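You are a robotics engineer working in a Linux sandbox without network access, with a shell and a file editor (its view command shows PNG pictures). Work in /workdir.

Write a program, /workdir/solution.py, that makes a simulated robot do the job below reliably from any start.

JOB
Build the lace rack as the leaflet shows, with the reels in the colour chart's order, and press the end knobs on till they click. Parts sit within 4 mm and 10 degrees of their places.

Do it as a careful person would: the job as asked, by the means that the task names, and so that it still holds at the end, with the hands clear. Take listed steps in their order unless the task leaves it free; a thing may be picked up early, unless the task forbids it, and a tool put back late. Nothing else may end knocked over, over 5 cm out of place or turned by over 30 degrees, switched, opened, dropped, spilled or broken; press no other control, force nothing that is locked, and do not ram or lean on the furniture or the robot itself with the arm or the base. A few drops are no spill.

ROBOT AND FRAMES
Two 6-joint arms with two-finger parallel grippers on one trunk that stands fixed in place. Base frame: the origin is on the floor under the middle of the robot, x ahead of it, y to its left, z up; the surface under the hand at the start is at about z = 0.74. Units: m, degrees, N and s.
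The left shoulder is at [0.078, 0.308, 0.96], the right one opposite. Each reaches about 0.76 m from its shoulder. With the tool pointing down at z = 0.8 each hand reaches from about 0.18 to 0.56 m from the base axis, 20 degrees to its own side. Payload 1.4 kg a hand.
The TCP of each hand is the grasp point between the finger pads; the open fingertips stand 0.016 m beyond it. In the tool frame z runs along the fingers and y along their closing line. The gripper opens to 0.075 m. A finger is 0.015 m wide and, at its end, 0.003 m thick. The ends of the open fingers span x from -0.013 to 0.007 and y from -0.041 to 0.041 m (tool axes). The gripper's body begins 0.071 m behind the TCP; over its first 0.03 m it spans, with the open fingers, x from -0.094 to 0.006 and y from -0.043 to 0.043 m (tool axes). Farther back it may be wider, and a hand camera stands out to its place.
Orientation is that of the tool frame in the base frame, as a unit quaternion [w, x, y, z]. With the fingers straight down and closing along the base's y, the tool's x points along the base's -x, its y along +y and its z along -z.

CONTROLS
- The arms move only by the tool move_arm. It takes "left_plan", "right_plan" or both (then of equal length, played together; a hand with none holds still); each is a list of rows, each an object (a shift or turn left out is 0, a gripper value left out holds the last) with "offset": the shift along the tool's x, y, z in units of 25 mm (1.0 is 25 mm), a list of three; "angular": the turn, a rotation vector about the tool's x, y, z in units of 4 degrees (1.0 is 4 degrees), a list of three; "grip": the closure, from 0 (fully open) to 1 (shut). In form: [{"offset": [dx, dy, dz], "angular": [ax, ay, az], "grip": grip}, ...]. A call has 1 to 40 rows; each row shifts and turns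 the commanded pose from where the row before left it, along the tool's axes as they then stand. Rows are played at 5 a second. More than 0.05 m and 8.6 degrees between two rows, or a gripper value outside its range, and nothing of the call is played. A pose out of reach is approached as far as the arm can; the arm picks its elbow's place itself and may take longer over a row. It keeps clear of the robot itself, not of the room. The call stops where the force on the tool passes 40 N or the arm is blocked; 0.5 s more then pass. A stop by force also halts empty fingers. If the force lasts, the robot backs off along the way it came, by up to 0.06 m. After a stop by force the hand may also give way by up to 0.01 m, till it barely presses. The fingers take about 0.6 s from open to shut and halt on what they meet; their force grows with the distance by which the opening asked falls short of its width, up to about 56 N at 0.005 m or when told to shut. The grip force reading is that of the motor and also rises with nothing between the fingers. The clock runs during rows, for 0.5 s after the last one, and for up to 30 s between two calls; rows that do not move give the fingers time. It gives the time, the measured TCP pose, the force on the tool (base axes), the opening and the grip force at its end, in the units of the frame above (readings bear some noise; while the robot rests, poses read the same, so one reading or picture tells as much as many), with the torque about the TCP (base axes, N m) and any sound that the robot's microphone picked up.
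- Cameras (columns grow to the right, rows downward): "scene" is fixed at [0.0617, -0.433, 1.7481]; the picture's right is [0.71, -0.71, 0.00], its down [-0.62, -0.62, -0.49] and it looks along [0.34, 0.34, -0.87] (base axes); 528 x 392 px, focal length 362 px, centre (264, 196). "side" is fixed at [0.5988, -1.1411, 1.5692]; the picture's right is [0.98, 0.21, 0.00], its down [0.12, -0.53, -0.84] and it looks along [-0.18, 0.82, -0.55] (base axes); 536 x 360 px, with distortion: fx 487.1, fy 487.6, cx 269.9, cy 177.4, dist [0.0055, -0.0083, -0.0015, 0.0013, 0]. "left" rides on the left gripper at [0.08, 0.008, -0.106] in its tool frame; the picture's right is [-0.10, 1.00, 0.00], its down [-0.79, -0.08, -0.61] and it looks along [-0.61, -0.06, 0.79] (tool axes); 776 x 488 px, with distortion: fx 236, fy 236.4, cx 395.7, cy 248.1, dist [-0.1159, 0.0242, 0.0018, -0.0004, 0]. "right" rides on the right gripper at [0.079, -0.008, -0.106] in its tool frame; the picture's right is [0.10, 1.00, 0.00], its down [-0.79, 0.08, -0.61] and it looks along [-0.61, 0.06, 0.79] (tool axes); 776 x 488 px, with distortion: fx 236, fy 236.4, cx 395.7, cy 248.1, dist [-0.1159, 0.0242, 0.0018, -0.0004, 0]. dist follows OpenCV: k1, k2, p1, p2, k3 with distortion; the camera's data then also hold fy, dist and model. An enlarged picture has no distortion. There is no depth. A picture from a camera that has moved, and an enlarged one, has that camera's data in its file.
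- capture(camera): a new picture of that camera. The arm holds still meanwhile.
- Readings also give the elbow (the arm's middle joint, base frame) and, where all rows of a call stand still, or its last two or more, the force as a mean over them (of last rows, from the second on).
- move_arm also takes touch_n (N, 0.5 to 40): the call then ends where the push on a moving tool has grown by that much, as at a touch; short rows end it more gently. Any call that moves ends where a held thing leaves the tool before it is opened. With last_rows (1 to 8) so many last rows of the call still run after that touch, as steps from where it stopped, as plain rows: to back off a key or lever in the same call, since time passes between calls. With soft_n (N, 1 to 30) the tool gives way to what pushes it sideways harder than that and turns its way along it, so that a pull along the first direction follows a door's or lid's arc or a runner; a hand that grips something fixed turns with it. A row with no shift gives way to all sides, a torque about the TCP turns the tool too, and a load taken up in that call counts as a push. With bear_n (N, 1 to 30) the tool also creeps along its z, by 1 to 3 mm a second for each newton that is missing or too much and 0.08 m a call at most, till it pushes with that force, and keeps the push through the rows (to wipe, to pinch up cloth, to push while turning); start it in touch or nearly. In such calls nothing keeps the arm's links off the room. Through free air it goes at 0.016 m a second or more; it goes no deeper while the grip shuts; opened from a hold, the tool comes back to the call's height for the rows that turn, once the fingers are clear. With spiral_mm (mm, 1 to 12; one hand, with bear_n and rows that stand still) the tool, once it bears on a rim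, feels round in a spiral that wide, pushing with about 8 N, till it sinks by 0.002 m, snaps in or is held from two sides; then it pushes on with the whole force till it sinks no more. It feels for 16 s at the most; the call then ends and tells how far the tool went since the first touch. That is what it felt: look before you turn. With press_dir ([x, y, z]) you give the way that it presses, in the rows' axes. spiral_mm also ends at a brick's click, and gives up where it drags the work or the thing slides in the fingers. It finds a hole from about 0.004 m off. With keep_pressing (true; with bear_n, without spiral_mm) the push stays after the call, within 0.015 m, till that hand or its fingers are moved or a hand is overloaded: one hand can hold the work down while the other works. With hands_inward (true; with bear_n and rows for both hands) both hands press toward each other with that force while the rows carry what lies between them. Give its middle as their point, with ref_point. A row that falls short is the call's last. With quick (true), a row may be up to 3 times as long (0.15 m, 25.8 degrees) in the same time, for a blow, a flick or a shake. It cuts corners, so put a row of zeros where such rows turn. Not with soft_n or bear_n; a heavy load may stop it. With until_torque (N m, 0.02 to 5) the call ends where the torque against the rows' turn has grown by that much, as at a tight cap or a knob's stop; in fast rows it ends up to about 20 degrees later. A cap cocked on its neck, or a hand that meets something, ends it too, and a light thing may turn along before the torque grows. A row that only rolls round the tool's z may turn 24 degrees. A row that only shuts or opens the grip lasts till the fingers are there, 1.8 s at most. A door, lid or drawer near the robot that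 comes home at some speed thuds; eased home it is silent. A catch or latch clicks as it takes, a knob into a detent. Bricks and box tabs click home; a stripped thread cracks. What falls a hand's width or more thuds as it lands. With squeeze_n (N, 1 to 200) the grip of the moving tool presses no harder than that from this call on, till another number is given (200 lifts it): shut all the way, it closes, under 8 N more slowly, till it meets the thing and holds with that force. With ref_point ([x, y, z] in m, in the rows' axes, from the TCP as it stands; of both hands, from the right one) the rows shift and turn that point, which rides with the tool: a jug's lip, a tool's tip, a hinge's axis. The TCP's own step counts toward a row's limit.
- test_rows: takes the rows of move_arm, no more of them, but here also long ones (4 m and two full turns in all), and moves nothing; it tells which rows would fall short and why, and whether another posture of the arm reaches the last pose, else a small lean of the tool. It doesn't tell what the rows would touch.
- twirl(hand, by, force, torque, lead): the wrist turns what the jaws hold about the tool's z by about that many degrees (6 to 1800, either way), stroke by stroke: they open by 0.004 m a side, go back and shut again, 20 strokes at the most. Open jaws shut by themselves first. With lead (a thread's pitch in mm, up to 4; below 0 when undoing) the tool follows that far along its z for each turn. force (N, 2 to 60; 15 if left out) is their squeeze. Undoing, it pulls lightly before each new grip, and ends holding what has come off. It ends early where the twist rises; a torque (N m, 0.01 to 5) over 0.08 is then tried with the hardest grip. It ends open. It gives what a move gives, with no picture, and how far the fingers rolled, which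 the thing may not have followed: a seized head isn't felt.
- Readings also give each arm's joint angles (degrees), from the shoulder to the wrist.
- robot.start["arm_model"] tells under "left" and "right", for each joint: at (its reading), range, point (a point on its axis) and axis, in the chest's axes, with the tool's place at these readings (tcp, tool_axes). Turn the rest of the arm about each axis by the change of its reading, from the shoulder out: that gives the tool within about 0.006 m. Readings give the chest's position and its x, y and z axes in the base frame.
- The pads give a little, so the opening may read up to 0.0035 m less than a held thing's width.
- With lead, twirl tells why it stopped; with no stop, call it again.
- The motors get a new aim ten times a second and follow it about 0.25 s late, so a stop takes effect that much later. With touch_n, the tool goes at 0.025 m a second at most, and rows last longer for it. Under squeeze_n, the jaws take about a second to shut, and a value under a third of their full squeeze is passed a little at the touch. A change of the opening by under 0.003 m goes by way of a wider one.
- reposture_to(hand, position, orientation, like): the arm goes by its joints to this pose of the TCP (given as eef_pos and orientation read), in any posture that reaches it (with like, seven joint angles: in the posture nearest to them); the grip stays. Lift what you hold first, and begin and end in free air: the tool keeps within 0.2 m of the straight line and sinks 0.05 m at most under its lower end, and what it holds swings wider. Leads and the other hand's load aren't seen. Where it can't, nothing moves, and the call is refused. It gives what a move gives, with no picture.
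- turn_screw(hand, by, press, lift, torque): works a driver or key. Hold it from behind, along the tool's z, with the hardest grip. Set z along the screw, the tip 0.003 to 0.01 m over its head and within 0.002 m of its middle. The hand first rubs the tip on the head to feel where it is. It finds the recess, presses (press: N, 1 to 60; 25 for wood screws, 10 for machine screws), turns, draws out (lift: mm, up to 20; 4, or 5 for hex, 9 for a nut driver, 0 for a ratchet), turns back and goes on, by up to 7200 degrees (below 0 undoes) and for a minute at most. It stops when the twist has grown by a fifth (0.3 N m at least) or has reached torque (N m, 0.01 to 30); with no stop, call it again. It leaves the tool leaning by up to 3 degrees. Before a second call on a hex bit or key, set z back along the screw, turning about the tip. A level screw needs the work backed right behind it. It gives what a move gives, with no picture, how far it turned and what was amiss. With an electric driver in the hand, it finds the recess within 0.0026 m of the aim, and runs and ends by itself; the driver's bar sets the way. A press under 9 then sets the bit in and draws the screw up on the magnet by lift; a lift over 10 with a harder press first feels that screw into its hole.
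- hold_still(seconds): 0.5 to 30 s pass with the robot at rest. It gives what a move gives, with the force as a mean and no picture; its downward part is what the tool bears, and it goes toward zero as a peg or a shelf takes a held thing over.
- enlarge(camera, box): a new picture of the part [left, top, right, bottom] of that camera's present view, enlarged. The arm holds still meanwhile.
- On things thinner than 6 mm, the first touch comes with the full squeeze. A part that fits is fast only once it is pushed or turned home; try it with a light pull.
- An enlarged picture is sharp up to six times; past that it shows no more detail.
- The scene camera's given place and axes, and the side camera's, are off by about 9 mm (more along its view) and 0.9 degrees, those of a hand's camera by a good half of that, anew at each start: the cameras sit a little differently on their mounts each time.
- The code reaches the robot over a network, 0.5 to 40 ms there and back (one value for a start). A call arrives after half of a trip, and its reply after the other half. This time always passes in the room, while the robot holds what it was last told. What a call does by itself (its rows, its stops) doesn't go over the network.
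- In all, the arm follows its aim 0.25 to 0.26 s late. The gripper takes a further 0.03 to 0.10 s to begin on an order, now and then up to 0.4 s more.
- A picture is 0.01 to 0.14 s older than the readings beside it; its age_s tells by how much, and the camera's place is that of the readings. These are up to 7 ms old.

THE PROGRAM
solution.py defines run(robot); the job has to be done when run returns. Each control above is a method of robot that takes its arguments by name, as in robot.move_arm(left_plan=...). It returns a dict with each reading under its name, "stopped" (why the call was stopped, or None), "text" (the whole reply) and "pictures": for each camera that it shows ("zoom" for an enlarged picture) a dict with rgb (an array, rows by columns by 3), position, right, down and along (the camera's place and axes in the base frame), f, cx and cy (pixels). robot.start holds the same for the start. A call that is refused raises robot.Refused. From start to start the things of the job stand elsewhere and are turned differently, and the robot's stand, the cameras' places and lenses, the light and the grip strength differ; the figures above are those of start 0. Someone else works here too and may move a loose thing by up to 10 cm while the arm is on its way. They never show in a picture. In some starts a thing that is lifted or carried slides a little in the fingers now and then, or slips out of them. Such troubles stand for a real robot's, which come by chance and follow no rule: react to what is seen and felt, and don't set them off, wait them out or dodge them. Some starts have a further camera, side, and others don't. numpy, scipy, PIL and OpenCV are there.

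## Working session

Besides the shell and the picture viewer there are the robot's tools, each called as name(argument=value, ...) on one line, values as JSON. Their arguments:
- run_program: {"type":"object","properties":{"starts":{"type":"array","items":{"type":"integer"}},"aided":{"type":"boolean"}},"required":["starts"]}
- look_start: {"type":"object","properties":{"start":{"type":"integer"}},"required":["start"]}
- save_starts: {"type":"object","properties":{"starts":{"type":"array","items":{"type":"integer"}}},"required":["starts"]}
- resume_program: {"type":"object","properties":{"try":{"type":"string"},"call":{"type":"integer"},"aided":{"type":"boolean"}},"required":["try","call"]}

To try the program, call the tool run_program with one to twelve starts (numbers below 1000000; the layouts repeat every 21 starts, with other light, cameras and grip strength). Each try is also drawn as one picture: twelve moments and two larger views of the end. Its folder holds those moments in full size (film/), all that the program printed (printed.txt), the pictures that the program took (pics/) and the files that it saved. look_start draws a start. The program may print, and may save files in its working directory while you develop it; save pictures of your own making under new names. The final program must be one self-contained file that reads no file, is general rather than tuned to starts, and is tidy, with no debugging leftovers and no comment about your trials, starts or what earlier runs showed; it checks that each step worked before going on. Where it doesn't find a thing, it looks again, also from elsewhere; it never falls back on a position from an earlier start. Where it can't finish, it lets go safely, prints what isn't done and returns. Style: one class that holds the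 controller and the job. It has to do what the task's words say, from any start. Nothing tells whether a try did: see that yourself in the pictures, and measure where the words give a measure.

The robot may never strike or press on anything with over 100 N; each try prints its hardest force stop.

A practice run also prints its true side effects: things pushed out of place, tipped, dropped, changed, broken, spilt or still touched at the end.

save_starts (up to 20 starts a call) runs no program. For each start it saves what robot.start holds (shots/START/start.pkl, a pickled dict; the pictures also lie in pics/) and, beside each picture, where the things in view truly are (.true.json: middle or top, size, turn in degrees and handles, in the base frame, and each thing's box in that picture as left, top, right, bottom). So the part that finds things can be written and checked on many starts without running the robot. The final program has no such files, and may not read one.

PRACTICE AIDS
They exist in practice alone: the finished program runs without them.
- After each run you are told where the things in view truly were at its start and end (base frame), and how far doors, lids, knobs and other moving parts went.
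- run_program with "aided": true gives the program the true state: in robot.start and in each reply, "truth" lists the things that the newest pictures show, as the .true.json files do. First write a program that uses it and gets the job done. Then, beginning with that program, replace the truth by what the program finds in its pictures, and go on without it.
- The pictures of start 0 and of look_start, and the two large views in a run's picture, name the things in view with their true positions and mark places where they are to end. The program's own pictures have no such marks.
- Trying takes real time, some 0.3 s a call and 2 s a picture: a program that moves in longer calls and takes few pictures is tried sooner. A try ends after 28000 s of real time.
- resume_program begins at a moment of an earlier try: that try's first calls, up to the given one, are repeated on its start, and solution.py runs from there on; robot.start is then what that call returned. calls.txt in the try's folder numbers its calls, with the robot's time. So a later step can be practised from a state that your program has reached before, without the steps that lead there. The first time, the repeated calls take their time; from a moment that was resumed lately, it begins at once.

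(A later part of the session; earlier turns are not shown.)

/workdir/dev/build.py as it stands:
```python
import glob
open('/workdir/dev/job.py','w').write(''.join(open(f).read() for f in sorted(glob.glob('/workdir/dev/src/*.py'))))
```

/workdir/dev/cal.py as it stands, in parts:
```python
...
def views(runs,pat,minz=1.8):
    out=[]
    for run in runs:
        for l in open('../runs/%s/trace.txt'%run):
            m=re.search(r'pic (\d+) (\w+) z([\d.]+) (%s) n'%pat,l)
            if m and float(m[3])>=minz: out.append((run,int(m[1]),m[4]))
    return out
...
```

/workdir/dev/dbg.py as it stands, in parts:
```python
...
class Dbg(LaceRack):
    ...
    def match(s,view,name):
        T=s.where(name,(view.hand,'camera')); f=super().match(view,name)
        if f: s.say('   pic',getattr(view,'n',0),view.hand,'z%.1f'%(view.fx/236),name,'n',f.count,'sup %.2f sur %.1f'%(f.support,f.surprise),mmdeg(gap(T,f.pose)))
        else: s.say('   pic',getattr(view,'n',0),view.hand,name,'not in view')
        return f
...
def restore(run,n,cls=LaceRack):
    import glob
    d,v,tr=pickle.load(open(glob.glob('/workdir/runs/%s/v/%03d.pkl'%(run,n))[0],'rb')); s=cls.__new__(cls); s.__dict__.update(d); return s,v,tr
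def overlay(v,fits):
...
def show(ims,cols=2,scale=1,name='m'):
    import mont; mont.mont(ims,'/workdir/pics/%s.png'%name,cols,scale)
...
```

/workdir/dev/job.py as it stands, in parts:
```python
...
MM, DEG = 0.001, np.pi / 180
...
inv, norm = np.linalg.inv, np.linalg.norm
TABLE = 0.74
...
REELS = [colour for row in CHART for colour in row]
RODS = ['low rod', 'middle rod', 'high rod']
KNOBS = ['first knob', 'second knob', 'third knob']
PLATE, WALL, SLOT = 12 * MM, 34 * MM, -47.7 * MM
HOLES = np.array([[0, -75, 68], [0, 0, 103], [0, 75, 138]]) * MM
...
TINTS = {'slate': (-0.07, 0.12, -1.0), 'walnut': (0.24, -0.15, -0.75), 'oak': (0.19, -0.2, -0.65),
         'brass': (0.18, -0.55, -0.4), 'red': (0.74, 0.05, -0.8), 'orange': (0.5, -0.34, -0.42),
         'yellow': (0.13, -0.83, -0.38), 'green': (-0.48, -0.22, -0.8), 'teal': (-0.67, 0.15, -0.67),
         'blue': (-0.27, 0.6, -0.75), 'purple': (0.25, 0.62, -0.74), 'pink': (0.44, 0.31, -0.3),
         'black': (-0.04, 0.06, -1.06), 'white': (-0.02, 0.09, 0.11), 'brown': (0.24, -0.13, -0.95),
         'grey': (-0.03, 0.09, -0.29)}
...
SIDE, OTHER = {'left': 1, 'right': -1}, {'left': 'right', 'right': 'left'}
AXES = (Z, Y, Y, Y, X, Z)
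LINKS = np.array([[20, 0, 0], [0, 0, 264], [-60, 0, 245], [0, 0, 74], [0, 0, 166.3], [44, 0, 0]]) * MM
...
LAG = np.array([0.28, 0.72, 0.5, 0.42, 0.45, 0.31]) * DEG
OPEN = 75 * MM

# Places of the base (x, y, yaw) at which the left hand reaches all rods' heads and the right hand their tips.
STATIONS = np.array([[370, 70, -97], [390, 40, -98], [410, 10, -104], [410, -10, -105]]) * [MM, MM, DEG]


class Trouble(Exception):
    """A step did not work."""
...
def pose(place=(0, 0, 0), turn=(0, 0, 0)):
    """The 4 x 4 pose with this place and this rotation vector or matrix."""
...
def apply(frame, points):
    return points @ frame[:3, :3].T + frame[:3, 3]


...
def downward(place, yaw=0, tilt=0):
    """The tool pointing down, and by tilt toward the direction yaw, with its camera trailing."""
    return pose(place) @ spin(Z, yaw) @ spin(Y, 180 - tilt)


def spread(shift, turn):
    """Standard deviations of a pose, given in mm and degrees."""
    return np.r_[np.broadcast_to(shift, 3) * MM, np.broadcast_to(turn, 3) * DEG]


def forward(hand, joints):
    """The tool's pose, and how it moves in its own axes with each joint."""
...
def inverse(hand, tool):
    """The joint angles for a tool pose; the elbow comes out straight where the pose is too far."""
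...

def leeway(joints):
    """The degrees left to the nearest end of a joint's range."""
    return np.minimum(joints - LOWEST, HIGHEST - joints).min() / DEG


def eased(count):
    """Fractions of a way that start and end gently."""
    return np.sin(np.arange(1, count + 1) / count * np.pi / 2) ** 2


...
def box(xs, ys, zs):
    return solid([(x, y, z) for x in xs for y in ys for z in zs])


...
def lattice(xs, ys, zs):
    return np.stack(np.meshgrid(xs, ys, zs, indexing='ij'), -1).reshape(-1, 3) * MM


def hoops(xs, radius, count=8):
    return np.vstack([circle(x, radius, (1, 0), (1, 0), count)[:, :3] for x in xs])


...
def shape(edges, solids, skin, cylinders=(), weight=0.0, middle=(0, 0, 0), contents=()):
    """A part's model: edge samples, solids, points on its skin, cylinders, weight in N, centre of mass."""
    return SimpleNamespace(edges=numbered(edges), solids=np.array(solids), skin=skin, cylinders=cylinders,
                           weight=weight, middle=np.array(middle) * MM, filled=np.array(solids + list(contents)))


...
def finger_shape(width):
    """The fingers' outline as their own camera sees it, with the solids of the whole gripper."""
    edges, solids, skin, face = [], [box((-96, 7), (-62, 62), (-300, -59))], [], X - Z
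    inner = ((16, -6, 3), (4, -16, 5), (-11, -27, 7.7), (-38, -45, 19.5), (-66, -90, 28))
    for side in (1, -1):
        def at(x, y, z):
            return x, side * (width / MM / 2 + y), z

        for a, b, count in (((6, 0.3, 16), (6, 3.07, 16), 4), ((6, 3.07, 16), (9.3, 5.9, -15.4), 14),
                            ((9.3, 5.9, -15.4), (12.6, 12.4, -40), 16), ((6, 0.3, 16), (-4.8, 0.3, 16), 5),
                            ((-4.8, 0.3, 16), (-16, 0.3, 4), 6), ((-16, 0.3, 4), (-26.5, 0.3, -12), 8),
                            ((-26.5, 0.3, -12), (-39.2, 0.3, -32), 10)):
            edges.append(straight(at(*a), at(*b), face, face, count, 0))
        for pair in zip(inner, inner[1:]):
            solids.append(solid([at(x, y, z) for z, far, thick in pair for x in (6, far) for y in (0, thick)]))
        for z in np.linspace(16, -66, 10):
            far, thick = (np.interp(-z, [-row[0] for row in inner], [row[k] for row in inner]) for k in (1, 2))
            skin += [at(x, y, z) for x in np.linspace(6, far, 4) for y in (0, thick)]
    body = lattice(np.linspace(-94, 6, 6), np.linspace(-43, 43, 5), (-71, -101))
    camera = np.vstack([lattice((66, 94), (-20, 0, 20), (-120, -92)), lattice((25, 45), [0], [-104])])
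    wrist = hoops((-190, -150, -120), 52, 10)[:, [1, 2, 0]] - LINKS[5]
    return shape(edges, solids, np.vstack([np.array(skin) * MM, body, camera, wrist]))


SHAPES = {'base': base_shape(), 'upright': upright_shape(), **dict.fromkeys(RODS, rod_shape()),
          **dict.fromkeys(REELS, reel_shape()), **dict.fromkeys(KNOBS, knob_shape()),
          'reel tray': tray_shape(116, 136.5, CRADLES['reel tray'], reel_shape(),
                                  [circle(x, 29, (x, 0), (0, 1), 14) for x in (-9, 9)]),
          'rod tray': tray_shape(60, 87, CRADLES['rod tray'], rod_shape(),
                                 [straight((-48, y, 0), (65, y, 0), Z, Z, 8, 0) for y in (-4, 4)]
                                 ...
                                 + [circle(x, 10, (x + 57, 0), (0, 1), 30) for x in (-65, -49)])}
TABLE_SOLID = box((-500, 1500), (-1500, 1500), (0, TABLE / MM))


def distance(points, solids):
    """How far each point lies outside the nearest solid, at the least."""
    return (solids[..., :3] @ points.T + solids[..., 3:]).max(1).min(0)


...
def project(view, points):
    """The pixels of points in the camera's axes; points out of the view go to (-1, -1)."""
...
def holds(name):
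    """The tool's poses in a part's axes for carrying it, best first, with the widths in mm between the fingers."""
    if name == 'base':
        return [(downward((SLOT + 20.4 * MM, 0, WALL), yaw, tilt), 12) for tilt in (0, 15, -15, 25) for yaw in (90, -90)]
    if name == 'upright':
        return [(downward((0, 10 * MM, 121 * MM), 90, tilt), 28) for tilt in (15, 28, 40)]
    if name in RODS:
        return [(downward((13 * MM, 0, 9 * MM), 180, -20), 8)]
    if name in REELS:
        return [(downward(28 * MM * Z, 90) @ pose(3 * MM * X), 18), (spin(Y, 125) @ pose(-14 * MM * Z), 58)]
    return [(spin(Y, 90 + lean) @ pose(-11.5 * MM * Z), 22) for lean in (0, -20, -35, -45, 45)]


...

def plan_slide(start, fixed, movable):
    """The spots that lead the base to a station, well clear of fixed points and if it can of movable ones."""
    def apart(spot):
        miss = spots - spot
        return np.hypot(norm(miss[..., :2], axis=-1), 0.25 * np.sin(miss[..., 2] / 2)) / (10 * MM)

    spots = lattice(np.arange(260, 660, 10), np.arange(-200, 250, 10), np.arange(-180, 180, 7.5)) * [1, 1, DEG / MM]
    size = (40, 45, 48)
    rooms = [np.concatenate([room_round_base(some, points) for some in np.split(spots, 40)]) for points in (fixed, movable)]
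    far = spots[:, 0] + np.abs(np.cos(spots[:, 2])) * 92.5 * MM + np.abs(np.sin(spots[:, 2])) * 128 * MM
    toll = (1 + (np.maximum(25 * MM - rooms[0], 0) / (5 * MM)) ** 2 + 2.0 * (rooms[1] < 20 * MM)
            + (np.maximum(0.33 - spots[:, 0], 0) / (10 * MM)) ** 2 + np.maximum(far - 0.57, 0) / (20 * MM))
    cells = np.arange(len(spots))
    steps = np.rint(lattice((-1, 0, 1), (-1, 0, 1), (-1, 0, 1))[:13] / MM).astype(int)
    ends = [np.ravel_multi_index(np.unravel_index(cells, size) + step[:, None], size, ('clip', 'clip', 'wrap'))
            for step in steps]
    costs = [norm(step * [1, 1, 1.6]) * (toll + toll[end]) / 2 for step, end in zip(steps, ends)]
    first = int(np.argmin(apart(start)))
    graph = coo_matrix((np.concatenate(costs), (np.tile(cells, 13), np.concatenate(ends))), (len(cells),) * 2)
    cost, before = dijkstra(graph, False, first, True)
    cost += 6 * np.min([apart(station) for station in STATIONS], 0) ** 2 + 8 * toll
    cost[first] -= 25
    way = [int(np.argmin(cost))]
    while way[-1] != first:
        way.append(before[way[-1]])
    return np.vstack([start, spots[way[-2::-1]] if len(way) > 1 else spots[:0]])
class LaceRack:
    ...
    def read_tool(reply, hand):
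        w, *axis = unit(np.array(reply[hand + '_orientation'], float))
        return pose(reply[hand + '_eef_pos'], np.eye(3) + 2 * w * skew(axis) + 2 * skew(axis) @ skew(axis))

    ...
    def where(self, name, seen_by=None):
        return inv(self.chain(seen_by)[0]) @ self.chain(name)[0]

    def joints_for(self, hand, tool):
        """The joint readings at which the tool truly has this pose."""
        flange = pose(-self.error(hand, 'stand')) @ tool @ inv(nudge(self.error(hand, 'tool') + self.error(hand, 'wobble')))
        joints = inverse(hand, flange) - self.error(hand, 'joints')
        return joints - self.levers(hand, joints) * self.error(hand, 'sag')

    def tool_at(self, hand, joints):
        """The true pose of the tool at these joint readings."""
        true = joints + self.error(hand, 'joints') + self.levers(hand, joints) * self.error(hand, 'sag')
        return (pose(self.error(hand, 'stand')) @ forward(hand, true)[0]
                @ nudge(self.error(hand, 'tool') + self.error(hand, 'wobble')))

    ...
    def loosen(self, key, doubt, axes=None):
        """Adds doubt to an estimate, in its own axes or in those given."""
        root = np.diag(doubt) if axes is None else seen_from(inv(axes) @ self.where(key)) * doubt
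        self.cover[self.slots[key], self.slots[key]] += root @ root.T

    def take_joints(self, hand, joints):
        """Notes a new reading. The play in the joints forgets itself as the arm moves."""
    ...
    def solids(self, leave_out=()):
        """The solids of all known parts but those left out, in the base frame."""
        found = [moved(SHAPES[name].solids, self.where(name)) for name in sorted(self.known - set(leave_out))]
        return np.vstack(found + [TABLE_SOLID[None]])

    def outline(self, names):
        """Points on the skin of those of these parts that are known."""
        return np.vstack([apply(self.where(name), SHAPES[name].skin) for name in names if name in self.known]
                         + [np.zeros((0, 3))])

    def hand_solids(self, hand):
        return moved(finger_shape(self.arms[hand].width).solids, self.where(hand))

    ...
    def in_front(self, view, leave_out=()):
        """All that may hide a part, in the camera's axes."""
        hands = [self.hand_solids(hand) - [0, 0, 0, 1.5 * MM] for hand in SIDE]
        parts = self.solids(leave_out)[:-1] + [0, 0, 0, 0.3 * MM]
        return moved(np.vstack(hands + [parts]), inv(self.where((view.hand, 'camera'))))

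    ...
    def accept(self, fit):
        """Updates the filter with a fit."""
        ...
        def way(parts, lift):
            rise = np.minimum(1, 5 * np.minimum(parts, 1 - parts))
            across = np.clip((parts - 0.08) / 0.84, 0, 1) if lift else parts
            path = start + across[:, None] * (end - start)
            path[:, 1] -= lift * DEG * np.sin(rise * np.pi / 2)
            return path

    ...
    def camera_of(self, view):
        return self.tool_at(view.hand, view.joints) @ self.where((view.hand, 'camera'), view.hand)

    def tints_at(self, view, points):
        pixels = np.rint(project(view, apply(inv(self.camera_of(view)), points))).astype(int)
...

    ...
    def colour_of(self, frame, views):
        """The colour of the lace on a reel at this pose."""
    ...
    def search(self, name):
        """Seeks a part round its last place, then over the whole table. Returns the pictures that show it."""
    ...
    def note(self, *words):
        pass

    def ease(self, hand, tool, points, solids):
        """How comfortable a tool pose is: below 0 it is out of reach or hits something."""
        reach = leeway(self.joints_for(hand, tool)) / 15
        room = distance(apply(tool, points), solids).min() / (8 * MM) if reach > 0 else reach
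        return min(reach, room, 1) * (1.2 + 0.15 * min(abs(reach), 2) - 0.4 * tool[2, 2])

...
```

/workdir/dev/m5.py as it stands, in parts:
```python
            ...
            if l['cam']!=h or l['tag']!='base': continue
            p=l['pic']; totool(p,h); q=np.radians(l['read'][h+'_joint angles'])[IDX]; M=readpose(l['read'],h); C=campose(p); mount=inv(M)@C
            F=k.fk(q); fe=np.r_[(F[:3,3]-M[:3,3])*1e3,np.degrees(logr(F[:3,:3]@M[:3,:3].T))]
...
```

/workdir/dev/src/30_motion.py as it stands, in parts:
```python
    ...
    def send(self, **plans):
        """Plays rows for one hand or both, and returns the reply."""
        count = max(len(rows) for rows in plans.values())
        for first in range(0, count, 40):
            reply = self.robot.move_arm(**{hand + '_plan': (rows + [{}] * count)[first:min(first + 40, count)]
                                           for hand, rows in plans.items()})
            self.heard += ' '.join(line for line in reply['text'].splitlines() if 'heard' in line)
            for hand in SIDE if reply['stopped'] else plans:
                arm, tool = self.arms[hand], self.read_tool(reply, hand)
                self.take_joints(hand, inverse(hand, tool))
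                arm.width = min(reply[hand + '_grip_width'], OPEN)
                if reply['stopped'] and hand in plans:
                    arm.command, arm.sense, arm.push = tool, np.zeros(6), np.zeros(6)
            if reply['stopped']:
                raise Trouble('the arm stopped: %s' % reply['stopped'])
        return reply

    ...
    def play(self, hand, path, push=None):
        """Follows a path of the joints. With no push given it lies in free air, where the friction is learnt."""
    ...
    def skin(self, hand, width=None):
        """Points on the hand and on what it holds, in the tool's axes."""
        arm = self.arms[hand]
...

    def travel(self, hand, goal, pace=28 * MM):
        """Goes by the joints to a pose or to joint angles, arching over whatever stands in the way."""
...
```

View /workdir/pics/m.png

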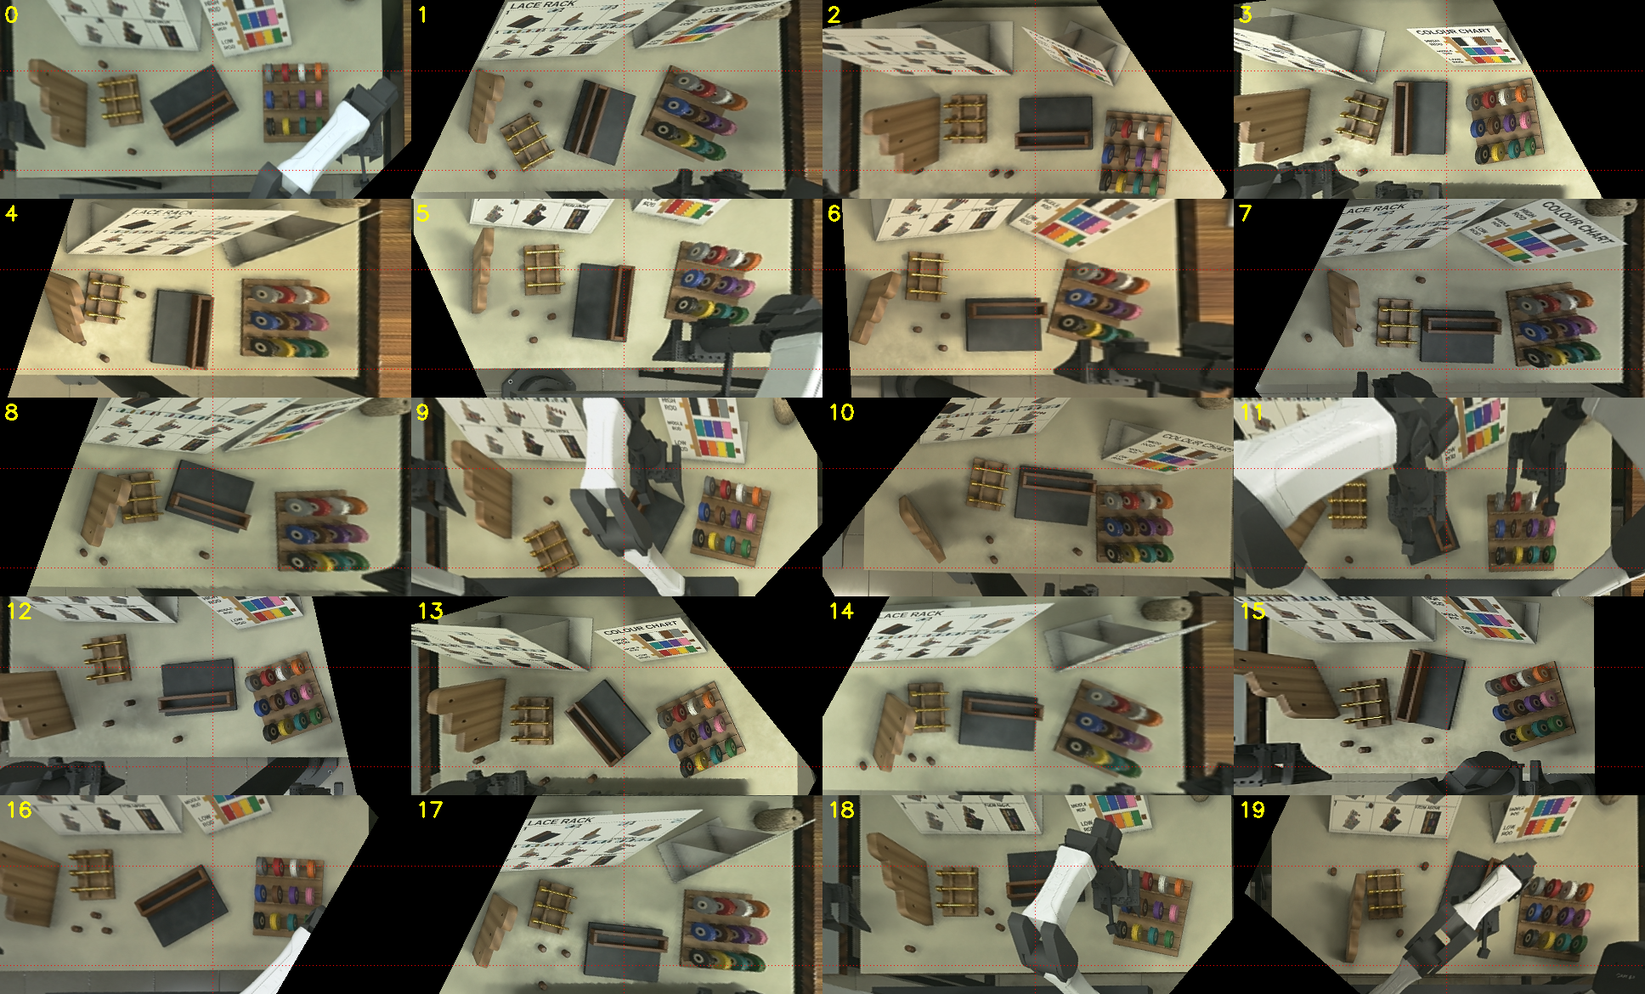

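```bash
cd /workdir/dev; cat f2.py; cat > a.py <<'E'
from dbg import *
np.set_printoptions(precision=2,linewidth=250)
ims=[]
for run in ['021_start105','021_start109','021_start112','021_start117']:
    s,v,tr=restore(run,17)
    views=[restore(run,n)[1] for n in (1,3,5,7,9,11,13,15)]
    xs=np.arange(160,330,10); out=[];out2=[]
    for x in xs:
        seen=np.vstack([s.tints_at(v,lattice([x],np.arange(-300,400,10),[740]))-s.arms[v.hand].table for v in views])
        out.append(np.mean((norm(seen[:,:2],axis=1)<0.05)&(np.abs(seen[:,2])<0.35))); out2.append(len(seen))
    print(run,np.array(out),out2[::4])
    for v in views[1::2]:
        G=lattice(np.arange(500,100,-3),np.arange(650,-650,-3),[740]); u=project(v,apply(inv(s.camera_of(v)),G)).astype(np.float32).reshape(134,-1,2)
        im=cv2.remap(v.rgb,u[...,0],u[...,1],cv2.INTER_LINEAR); im[(500-250)//3,::4]=(255,0,0); ims.append(im)
print(xs); show(ims,4,0.9)
E
python3 a.py
```

```text
from dbg import *
import sys
class O(Off):
    def grip(s,*a): pass
    def park(s,h): pass
    def travel(s,h,T): pass
    def search(s,n): print('SEARCH',n); raise Trouble(n)
    def picture(s,h,w=None):
        s.k+=1; k=s.k
        if s.old: k=[0,1,2,3,4,5,6,5,6,7,8,9,10,11,12,11,12][k]
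        v=s.goto(s.run,k); v.joints,v.width=s.arms[h].joints,s.arms[h].width; return v
    def match(s,*a): return LaceRack.match(s,*a)
def fresh(run):
    st=int(run.split('start')[1]); d,_,_=restore(run,1); r=SimpleNamespace(start=pickle.load(open('/workdir/shots/%d/start.pkl'%(st%21%20),'rb'))); s=O.__new__(O); LaceRack.__init__(s,r); s.run=run; s.k=0; s.old=run<'021'
    for h in SIDE: s.arms[h].mount=d.arms[h].mount; s.arms[h].lens=d.arms[h].lens
    return s
if __name__=='__main__':
  runs=sorted(os.path.basename(r) for a in sys.argv[1].split(',') for r in glob.glob('/workdir/runs/'+(a if '_' in a else a+'_*')))
  for run in runs:
    st=int(run.split('start')[1]); s=fresh(run); s.verbose=len(sys.argv)>2; T=truth_of(st); t0=time.time(); out=[]
    try: s.survey()
    except Trouble: pass
    for n in ['base','upright']+RODS+REELS:
        if n not in s.known: out.append('-'); continue
        W=s.where(n); t=min([T[k] for k in (RODS if n in RODS else [n])],key=lambda t:norm(t[:3,3]-W[:3,3])); per=180 if n in REELS else 360
        out.append('%.0f'%(norm(t[:3,3]-W[:3,3])/MM)+('/%.0f'%((heading(W)-heading(t)+per/2)%per-per/2) if n in('base','upright',RODS[1],'red') else ''))
    print(run,' '.join(out),[(s.where(k)[:2,3]*1000).astype(int).tolist() for k in KNOBS if k in s.known],'%.0fs'%(time.time()-t0),flush=True)
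021_start105 [0.17 0.08 0.12 0.07 0.08 0.09 0.06 0.34 0.97 0.96 0.95 0.96 0.96 0.95 0.93 0.89 0.88] [246, 309, 359, 383, 400]
021_start109 [0.38 0.38 0.33 0.32 0.32 0.32 0.31 0.31 0.69 0.99 0.99 0.97 0.83 0.71 0.66 0.41 0.33] [172, 283, 334, 363, 392]
021_start112 [0.34 0.28 0.74 1.   1.   1.   0.99 0.99 0.95 0.81 0.49 0.48 0.48 0.48 0.48 0.31 0.31] [286, 330, 375, 397, 416]
021_start117 [0.25 0.25 0.27 0.22 0.21 0.23 0.19 0.23 0.21 0.19 0.2  0.17 0.04 0.92 0.91 0.91 0.9 ] [212, 292, 336, 372, 398]
[160 170 180 190 200 210 220 230 240 250 260 270 280 290 300 310 320]
```

View /workdir/pics/m.png

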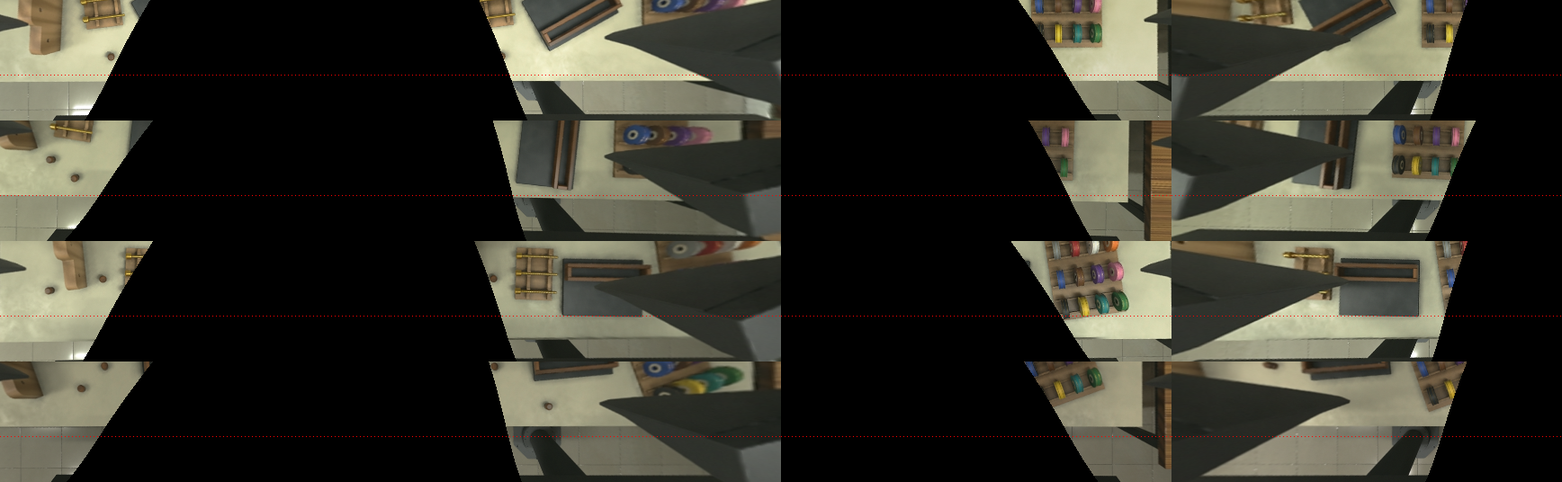

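```bash
cd /workdir/dev; cp -r src src_021; cat > ed.py <<'E'
import sys
def sub(f,a,b,n=1):
    p='/workdir/dev/src/'+{'g':'10_geom','b':'20_belief','m':'30_motion','f':'40_find','j':'50_job'}[f]+'.py'; t=open(p).read()
    assert t.count(a)==n,(f,t.count(a),a); open(p,'w').write(t.replace(a,b))
def between(f,a,z,b):
    p='/workdir/dev/src/'+{'g':'10_geom','b':'20_belief','m':'30_motion','f':'40_find','j':'50_job'}[f]+'.py'; t=open(p).read()
    assert t.count(a)==1,(f,t.count(a),a); i=t.index(a); k=t.index(z,i+1); open(p,'w').write(t[:i]+b+t[k:])
E
cat > e1.py <<'E'
from ed import *
sub('g','''OPEN = 75 * MM
''','''OPEN = 75 * MM

# Balls that cover the forearm and the wrist, in the axes of each joint's link.
BALL, BALLS = 36 * MM, {2: [(-60, 0, 110), (-60, 0, 180), (-60, 0, 245)], 3: [(0, 0, 40), (-35, 0, 70), (-70, 0, 70)],
                        4: [(0, 0, 0), (0, 0, 35)]}
''')
sub('g','''def leeway(joints):''','''def limbs(hand, tool):
    """The middles of the balls round an arm whose tool has this pose."""
    frame, middles = pose((0.06, 0.3 * SIDE[hand], 0.96)), []
    for i, angle in enumerate(inverse(hand, tool)[:5]):
        frame = frame @ pose(LINKS[i - 1] if i else 0, AXES[i] * angle)
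        middles += [apply(frame, np.array(ball) * MM) for ball in BALLS.get(i, ())]
    return np.array(middles)


def leeway(joints):''')
sub('g','''    wrist = hoops((-190, -150, -120), 52, 10)[:, [1, 2, 0]] - LINKS[5]
    return shape(edges, solids, np.vstack([np.array(skin) * MM, body, camera, wrist]))''','''    return shape(edges, solids, np.vstack([np.array(skin) * MM, body, camera]))''')
sub('g','''TABLE_SOLID = box((-500, 1500), (-1500, 1500), (0, TABLE / MM))
''','''TABLE_AND_DECK = np.array([box((-500, 1500), (-1500, 1500), (0, TABLE / MM)), box((-200, 180), (-470, 470), (800, 905))])
''')
sub('g','''    return (solids[..., :3] @ points.T + solids[..., 3:]).max(1).min(0)
''','''    return (solids[..., :3] @ points.T + solids[..., 3:]).max(1).min(0, initial=1)


def room(hand, tool, points, solids):
    """How far an arm, and these points that ride with its tool, stay from the solids."""
    return min(distance(apply(tool, points), solids).min(), distance(limbs(hand, tool), solids).min() - BALL)
''')
sub('g','''[(downward((SLOT + 20.4 * MM, 0, WALL), yaw, tilt), 12) for tilt''','''[(downward((SLOT, 0, WALL - MM), yaw, tilt), 53) for tilt''')
sub('g','''def plan_slide(start, fixed, movable):
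    """The spots that lead the base to a station, well clear of fixed points and if it can of movable ones."""''','''def plan_slide(start, fixed, movable, edge):
    """The spots that lead the base to a station: clear of the edge, of fixed points, and if it can of movable ones."""''')
sub('g','''(np.maximum(0.33 - spots[:, 0], 0) / (10 * MM)) ** 2 + np.maximum(far - 0.57, 0) / (20 * MM))''','''(np.maximum(max(0.33, edge + 0.1) - spots[:, 0], 0) / (10 * MM)) ** 2
            + np.maximum(far - 0.57, 0) / (20 * MM))''')
# belief
sub('b','''        return np.vstack(found + [TABLE_SOLID[None]])
''','''        return np.vstack(found + [TABLE_AND_DECK[:0]])

    def obstacles(self, leave_out=()):
        return np.vstack([self.solids(leave_out), TABLE_AND_DECK])
''')
sub('b','self.solids(leave_out)[:-1] + [0','self.solids(leave_out) + [0')
sub('b','''self.steadied, self.heard = None, \'\'''','''self.steadied, self.heard, self.edge, self.shifted = None, '', None, set()''')
between('b','    def measure(self','    def close_up','''    def allow_shift(self, name):
        """Adds the doubt by which a part may have slid in the fingers, or shifted where it lies."""
        parent = self.parent[name]
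        if parent in SIDE:
            self.loosen(name, spread((4, 0.5, 4), (2, 9, 2)), self.where(parent))
        elif parent == 'base':
            self.loosen(name, spread((2, 2, 0.5), (0.3, 2.5, 0.7)))
        elif parent == 'upright':
            self.loosen(name, spread((4, 0.5, 1), (0.1, 2, 1)), self.where(parent) @ pose(HOLES[RODS.index(name)]))
        elif parent in RODS:
            self.loosen(name, spread((4, 1.5, 1.5), 3))
        else:
            self.loosen(name, spread((6, 6, 3), (0.5, 0.5, 3)), pose(self.where(name)[:3, 3]))

    def measure(self, view, name, least=0.45):
        """Measures a part in a picture, and tells whether it is there. A held or ill-fitting one may have shifted."""
        fit = self.match(view, name)
        if fit and name in SHAPES and (self.parent[name] in SIDE or fit.support < 0.55 or fit.surprise > 4):
            cover = self.cover.copy()
            self.allow_shift(name)
            wider = self.match(view, name)
            if wider and wider.support > least + 0.05 and (fit.surprise > 4 or wider.support > fit.support + 0.12):
                self.note('  SHIFTED', name, self.parent[name])
                self.shifted.add(name)
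                fit = wider
            else:
                self.cover = cover
        good = fit is not None and fit.support >= least and fit.surprise < 6
        if good:
            self.accept(fit)
        return good

''')
# motion
between('m','    def send(self','    def rows_along','''    def send(self, **plans):
        """Plays rows for one hand or both, and returns the reply."""
        count = max(len(rows) for rows in plans.values())
        for first in range(0, count, 40):
            reply = self.robot.move_arm(**{hand + '_plan': (rows + [{}] * count)[first:min(first + 40, count)]
                                           for hand, rows in plans.items()})
            self.heard += ' '.join(line for line in reply['text'].splitlines() if 'heard' in line)
            short = 'out of reach' in reply['text']
            for hand in SIDE if reply['stopped'] else plans:
                arm, tool = self.arms[hand], self.read_tool(reply, hand)
                self.take_joints(hand, inverse(hand, tool))
                arm.width = min(reply[hand + '_grip_width'], OPEN)
                if (reply['stopped'] or short) and hand in plans:
                    self.note('RESYNC', hand, arm.joints / DEG, (inverse(hand, arm.command) - arm.joints) / DEG)
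                    off = np.abs(inverse(hand, arm.command) - arm.joints).max()
                    arm.command, arm.sense, arm.push = tool, np.zeros(6), np.zeros(6)
                    if not reply['stopped']:
                        self.restart(hand, reply)
                        if off > 4 * DEG and count > 1:
                            raise Trouble('the %s hand falls short of its aim' % hand)
                if arm.held and arm.width < 2 * MM:
                    raise Trouble('the %s has slipped from the fingers' % arm.held)
            if reply['stopped']:
                raise Trouble('the arm stopped: %s' % reply['stopped'])
        return reply

    def restart(self, hand, reply):
        """Makes the pose that was read the commanded one, after the robot has not followed its rows."""
        try:
            reply = self.robot.reposture_to(hand=hand, position=reply[hand + '_eef_pos'],
                                            orientation=reply[hand + '_orientation'], like=reply[hand + '_joint angles'])
            self.note('  restarted', (inverse(hand, self.read_tool(reply, hand)) - self.arms[hand].joints) / DEG)
        except self.robot.Refused as refusal:
            print('the command of the %s hand is not set anew: %s' % (hand, refusal))

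''')
sub('m','''        points, solids = self.skin(hand), np.vstack([self.solids([arm.held]), self.hand_solids(OTHER[hand])])

        def room(joints):
            return distance(apply(self.tool_at(hand, joints), points), solids).min()
''','''        points, solids = self.skin(hand), np.vstack([self.obstacles([arm.held]), self.hand_solids(OTHER[hand])])

        def free(joints):
            return room(hand, self.tool_at(hand, joints), points, solids)
''')
sub('m','np.minimum(room(start) + 0.1 * parts, room(end) +','np.minimum(free(start) + 0.1 * parts, free(end) +')
sub('m','(min(room(joints) - need','(min(free(joints) - need')
sub('m','''        self.play(hand, way(np.interp(eased(count) * length[-1], length, parts), -best[1]))
''','''        self.play(hand, way(np.interp(eased(count) * length[-1], length, parts), -best[1]))
        if np.abs(end - arm.joints).max() > 3 * DEG:
            self.note('ASTRAY', hand, (end - arm.joints) / DEG)
            arm.command, arm.lead = forward(hand, arm.joints)[0], np.array([-LAG, LAG])
            self.play(hand, [end])
''')
# find
sub('f','''        self.travel(hand, max(tools, key=lambda tool: min(leeway(self.joints_for(hand, tool)), 10)))''',
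'''        points, solids = self.skin(hand), np.vstack([self.obstacles([self.arms[hand].held]), self.hand_solids(OTHER[hand])])
        self.travel(hand, max(tools, key=lambda tool: min(self.ease(hand, tool, points, solids - [0, 0, 0, 10 * MM]), 1)))''')
sub('f','''        fingers = finger_shape(view.width).skin[:-39]
''','''        fingers = finger_shape(view.width).skin
        fingers = fingers[fingers[:, 0] < 10 * MM]
''')
sub('f','''            taken = self.known - beneath and np.percentile(distance(points, self.solids(beneath)[:-1]), 20) < 3 * MM''','''            taken = np.percentile(distance(points, self.solids(beneath)), 20) < 3 * MM''')
sub('f','''    def survey(self):''','''    def find_edge(self, views):
        """The x at which the table begins in front of the robot."""
        xs, shares = np.arange(160, 340, 5), []
        for x in xs:
            line = lattice([x], np.arange(-300, 400, 10), [TABLE / MM])
            seen = np.vstack([self.tints_at(view, line) - self.arms[view.hand].table for view in views])
            shares.append(np.mean((norm(seen[:, :2], axis=1) < 0.05) & (np.abs(seen[:, 2]) < 0.35)))
        return xs[np.argmax(np.array(shares) >= 0.85 * max(shares))] * MM

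    def survey(self):''')
sub('f','''        for name, hand in (('upright', 'left'),''','''        self.edge = self.find_edge(views['left'] + views['right'])
        self.note('edge', self.edge)
        for name, hand in (('upright', 'left'),''')
# job
sub('j','''        room = distance(apply(tool, points), solids).min() / (8 * MM) if reach > 0 else reach
        return min(reach, room, 1)''','''        free = room(hand, tool, points, solids) / (8 * MM) if reach > 0 else reach
        return min(reach, free, 1)''')
sub('j','finger_shape(width).skin, self.solids([name, *touching])','finger_shape(width).skin, self.obstacles([name, *touching])')
sub('j','''np.arange(280, 540, 15), np.arange(-300, 560, 15), [TABLE / MM])
        places = places[distance(places + 3 * MM * Z, self.solids([name])[:-1]) > 30 * MM]''','''np.arange(max(self.edge / MM + 25, 260), 540, 15), np.arange(-300, 560, 15), [TABLE / MM])
        places = places[distance(places + 3 * MM * Z, self.solids([name])) > 30 * MM]''')
sub('j','''                             self.outline(KNOBS))''','''                             self.outline(KNOBS), self.edge)''')
E
python3 e1.py; python3 build.py; cat > a.py <<'E'
from dbg import *
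s,v,tr=restore('021_start105',203); T=s.where('left'); print(room('left',T,finger_shape(0.022).skin,TABLE_AND_DECK[1:])/MM)
s,v,tr=restore('021_start105',215); T=s.tool_at('right',np.array([ 52.7,42.9,115.5,45.4,22.8,-37.3])*DEG); print(distance(limbs('right',T),s.solids())/MM-36)
E
python3 a.py
```

```text
-14.730279401549694
[195.8 129.3  67.2  54.6  16.1  -8.9  39.3  23.2]
```

```bash
cd /workdir/dev; cat > a.py <<'E'
from dbg import *
import re
np.set_printoptions(precision=2,linewidth=250)
for run in ['021_start105','021_start112']:
    L=open('/workdir/runs/%s/trace.txt'%run).read().split('\n'); res=[];res2=[]
    for i,l in enumerate(L):
        m=re.search(r'PICK (\w+) right',l)
        if m and m.group(1) in REELS:
            name=m.group(1); n=int(re.search(r'pic (\d+)',L[i+1]).group(1)); s,v,_=restore(run,n); s.measure(v,name)
            c=s.colour_of(s.where(name),[v]); u=norm((c-[TINTS[r] for r in REELS])*[1,1,0.4],axis=1); k=REELS.index(name)
            res.append('%s %.2f/%.2f'%(name,u[k],np.delete(u,k).min()))
            s,v,_=restore(run,n+6); s.measure(v,name)
            c=s.colour_of(s.where(name),[v]); u=norm((c-[TINTS[r] for r in REELS])*[1,1,0.4],axis=1)
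            res2.append('%s %.2f/%.2f'%(name,u[k],np.delete(u,k).min()))
    print(res); print(res2)
E
python3 a.py; grep -h "  reel" ../runs/021_start1{05,12}/trace.txt | awk '{printf "%s %s %s %s; ", $4,$5,$6,$7}'; grep -h "on rod" ../runs/021_start1{05,12}/trace.txt | cut -c11- | tr '\n' ';'
```

```text
black 0.1238 [12.4 41.5]; blue 0.1284 [12.8 60.1]; grey 0.0845 [ 8.4; yellow 0.1206 [12.1 71.7]; brown 0.0765 [ 7.6; red 0.2068 [20.7 55.5]; teal 0.0985 [ 9.9; purple 0.1439 [14.4 48.3]; white 0.0344 [ 3.4; green 0.1066 [10.7 48.3]; pink 0.0965 [ 9.7; orange 0.1984 [19.8 51.4]; black 0.0436 [ 4.4; blue 0.0738 [ 7.4; grey 0.0350 [ 3.5; yellow 0.0462 [ 4.6; brown 0.0953 [ 9.5; red 0.1875 [18.7 54.6]; teal 0.0544 [ 5.4; purple 0.0976 [ 9.8; white 0.0479 [ 4.8; green 0.1180 [11.8 50.7]; pink 0.1032 [10.3 47.1]; orange 0.1981 [19.8 53.6];   on rod [34.6] 33.4924;  on rod [23.2 52.1] 33.8057;  on rod [23.2 41.4 70.3] 33.8687;  on rod [24.4 42.2 54.1 87. ] 33.7510;  on rod [34.2] 32.0086;  on rod [19.8 48.3] 30.6193;  on rod [24.7 41.1 69. ] 30.1382;  on rod [23.1 41.2 55.4 85.6] 29.8575;  on rod [33.9] 33.0584;  on rod [22.8 49.4] 31.5960;  on rod [25.  38.6 66.4] 31.4525;  on rod [23.6 41.6 60.2 84.7] 30.8531;  on rod [33.2] 33.6475;  on rod [20.6 50.4] 33.7909;  on rod [22.8 37.9 68.6] 33.9368;  on rod [23.1 42.  56.3 84.7] 32.9840;  on rod [33.1] 33.0791;  on rod [19.8 51.3] 32.9386;  on rod [23.2 39.7 68.3] 33.4067;  on rod [23.  40.7 55.6 86.8] 33.2530;  on rod [34.7] 33.0523;  on rod [26.  49.2] 33.0412;  on rod [23.8 38.4 67.5] 33.0686;  on rod [22.9 42.1 59.2 84.2] 33.0129;Traceback (most recent call last):
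  File "/workdir/dev/a.py", line 12, in <module>
    s,v,_=restore(run,n+6); s.measure(v,name)
                            ~~~~~~~~~^^^^^^^^
  File "/workdir/dev/job.py", line 849, in measure
    self.shifted.add(name)
    ^^^^^^^^^^^^
AttributeError: 'LaceRack' object has no attribute 'shifted'
```

```bash
cd /workdir/dev; sed -i "s/s=cls.__new__(cls); s.__dict__.update(d); return s,v,tr/s=cls.__new__(cls); s.shifted=set(); s.edge=0.23; s.__dict__.update(d); return s,v,tr/" dbg.py; python3 a.py
```

```text
['red 0.35/0.65', 'orange 0.20/0.54', 'yellow 0.19/0.79', 'green 0.19/0.45', 'teal 0.26/0.59', 'blue 0.17/0.64', 'purple 0.23/0.51', 'pink 0.13/0.43', 'black 0.11/0.35', 'white 0.11/0.23', 'brown 0.08/0.32', 'grey 0.05/0.18']
['red 0.13/0.42', 'orange 0.21/0.54', 'yellow 0.11/0.71', 'green 0.14/0.44', 'teal 0.29/0.47', 'blue 0.21/0.64', 'purple 0.17/0.55', 'pink 0.03/0.38', 'black 0.27/0.51', 'white 0.06/0.12', 'brown 0.09/0.34', 'grey 0.19/0.15']
['red 0.24/0.57', 'orange 0.23/0.55', 'yellow 0.20/0.76', 'green 0.18/0.46', 'teal 0.26/0.59', 'blue 0.15/0.62', 'purple 0.21/0.47', 'pink 0.20/0.51', 'black 0.09/0.29', 'white 0.07/0.22', 'brown 0.15/0.28', 'grey 0.05/0.15']
['red 0.11/0.39', 'orange 0.17/0.52', 'yellow 0.03/0.63', 'green 0.11/0.45', 'teal 0.20/0.40', 'blue 0.08/0.58', 'purple 0.11/0.45', 'pink 0.02/0.40', 'black 0.18/0.43', 'white 0.05/0.11', 'brown 0.07/0.34', 'grey 0.09/0.24']
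```

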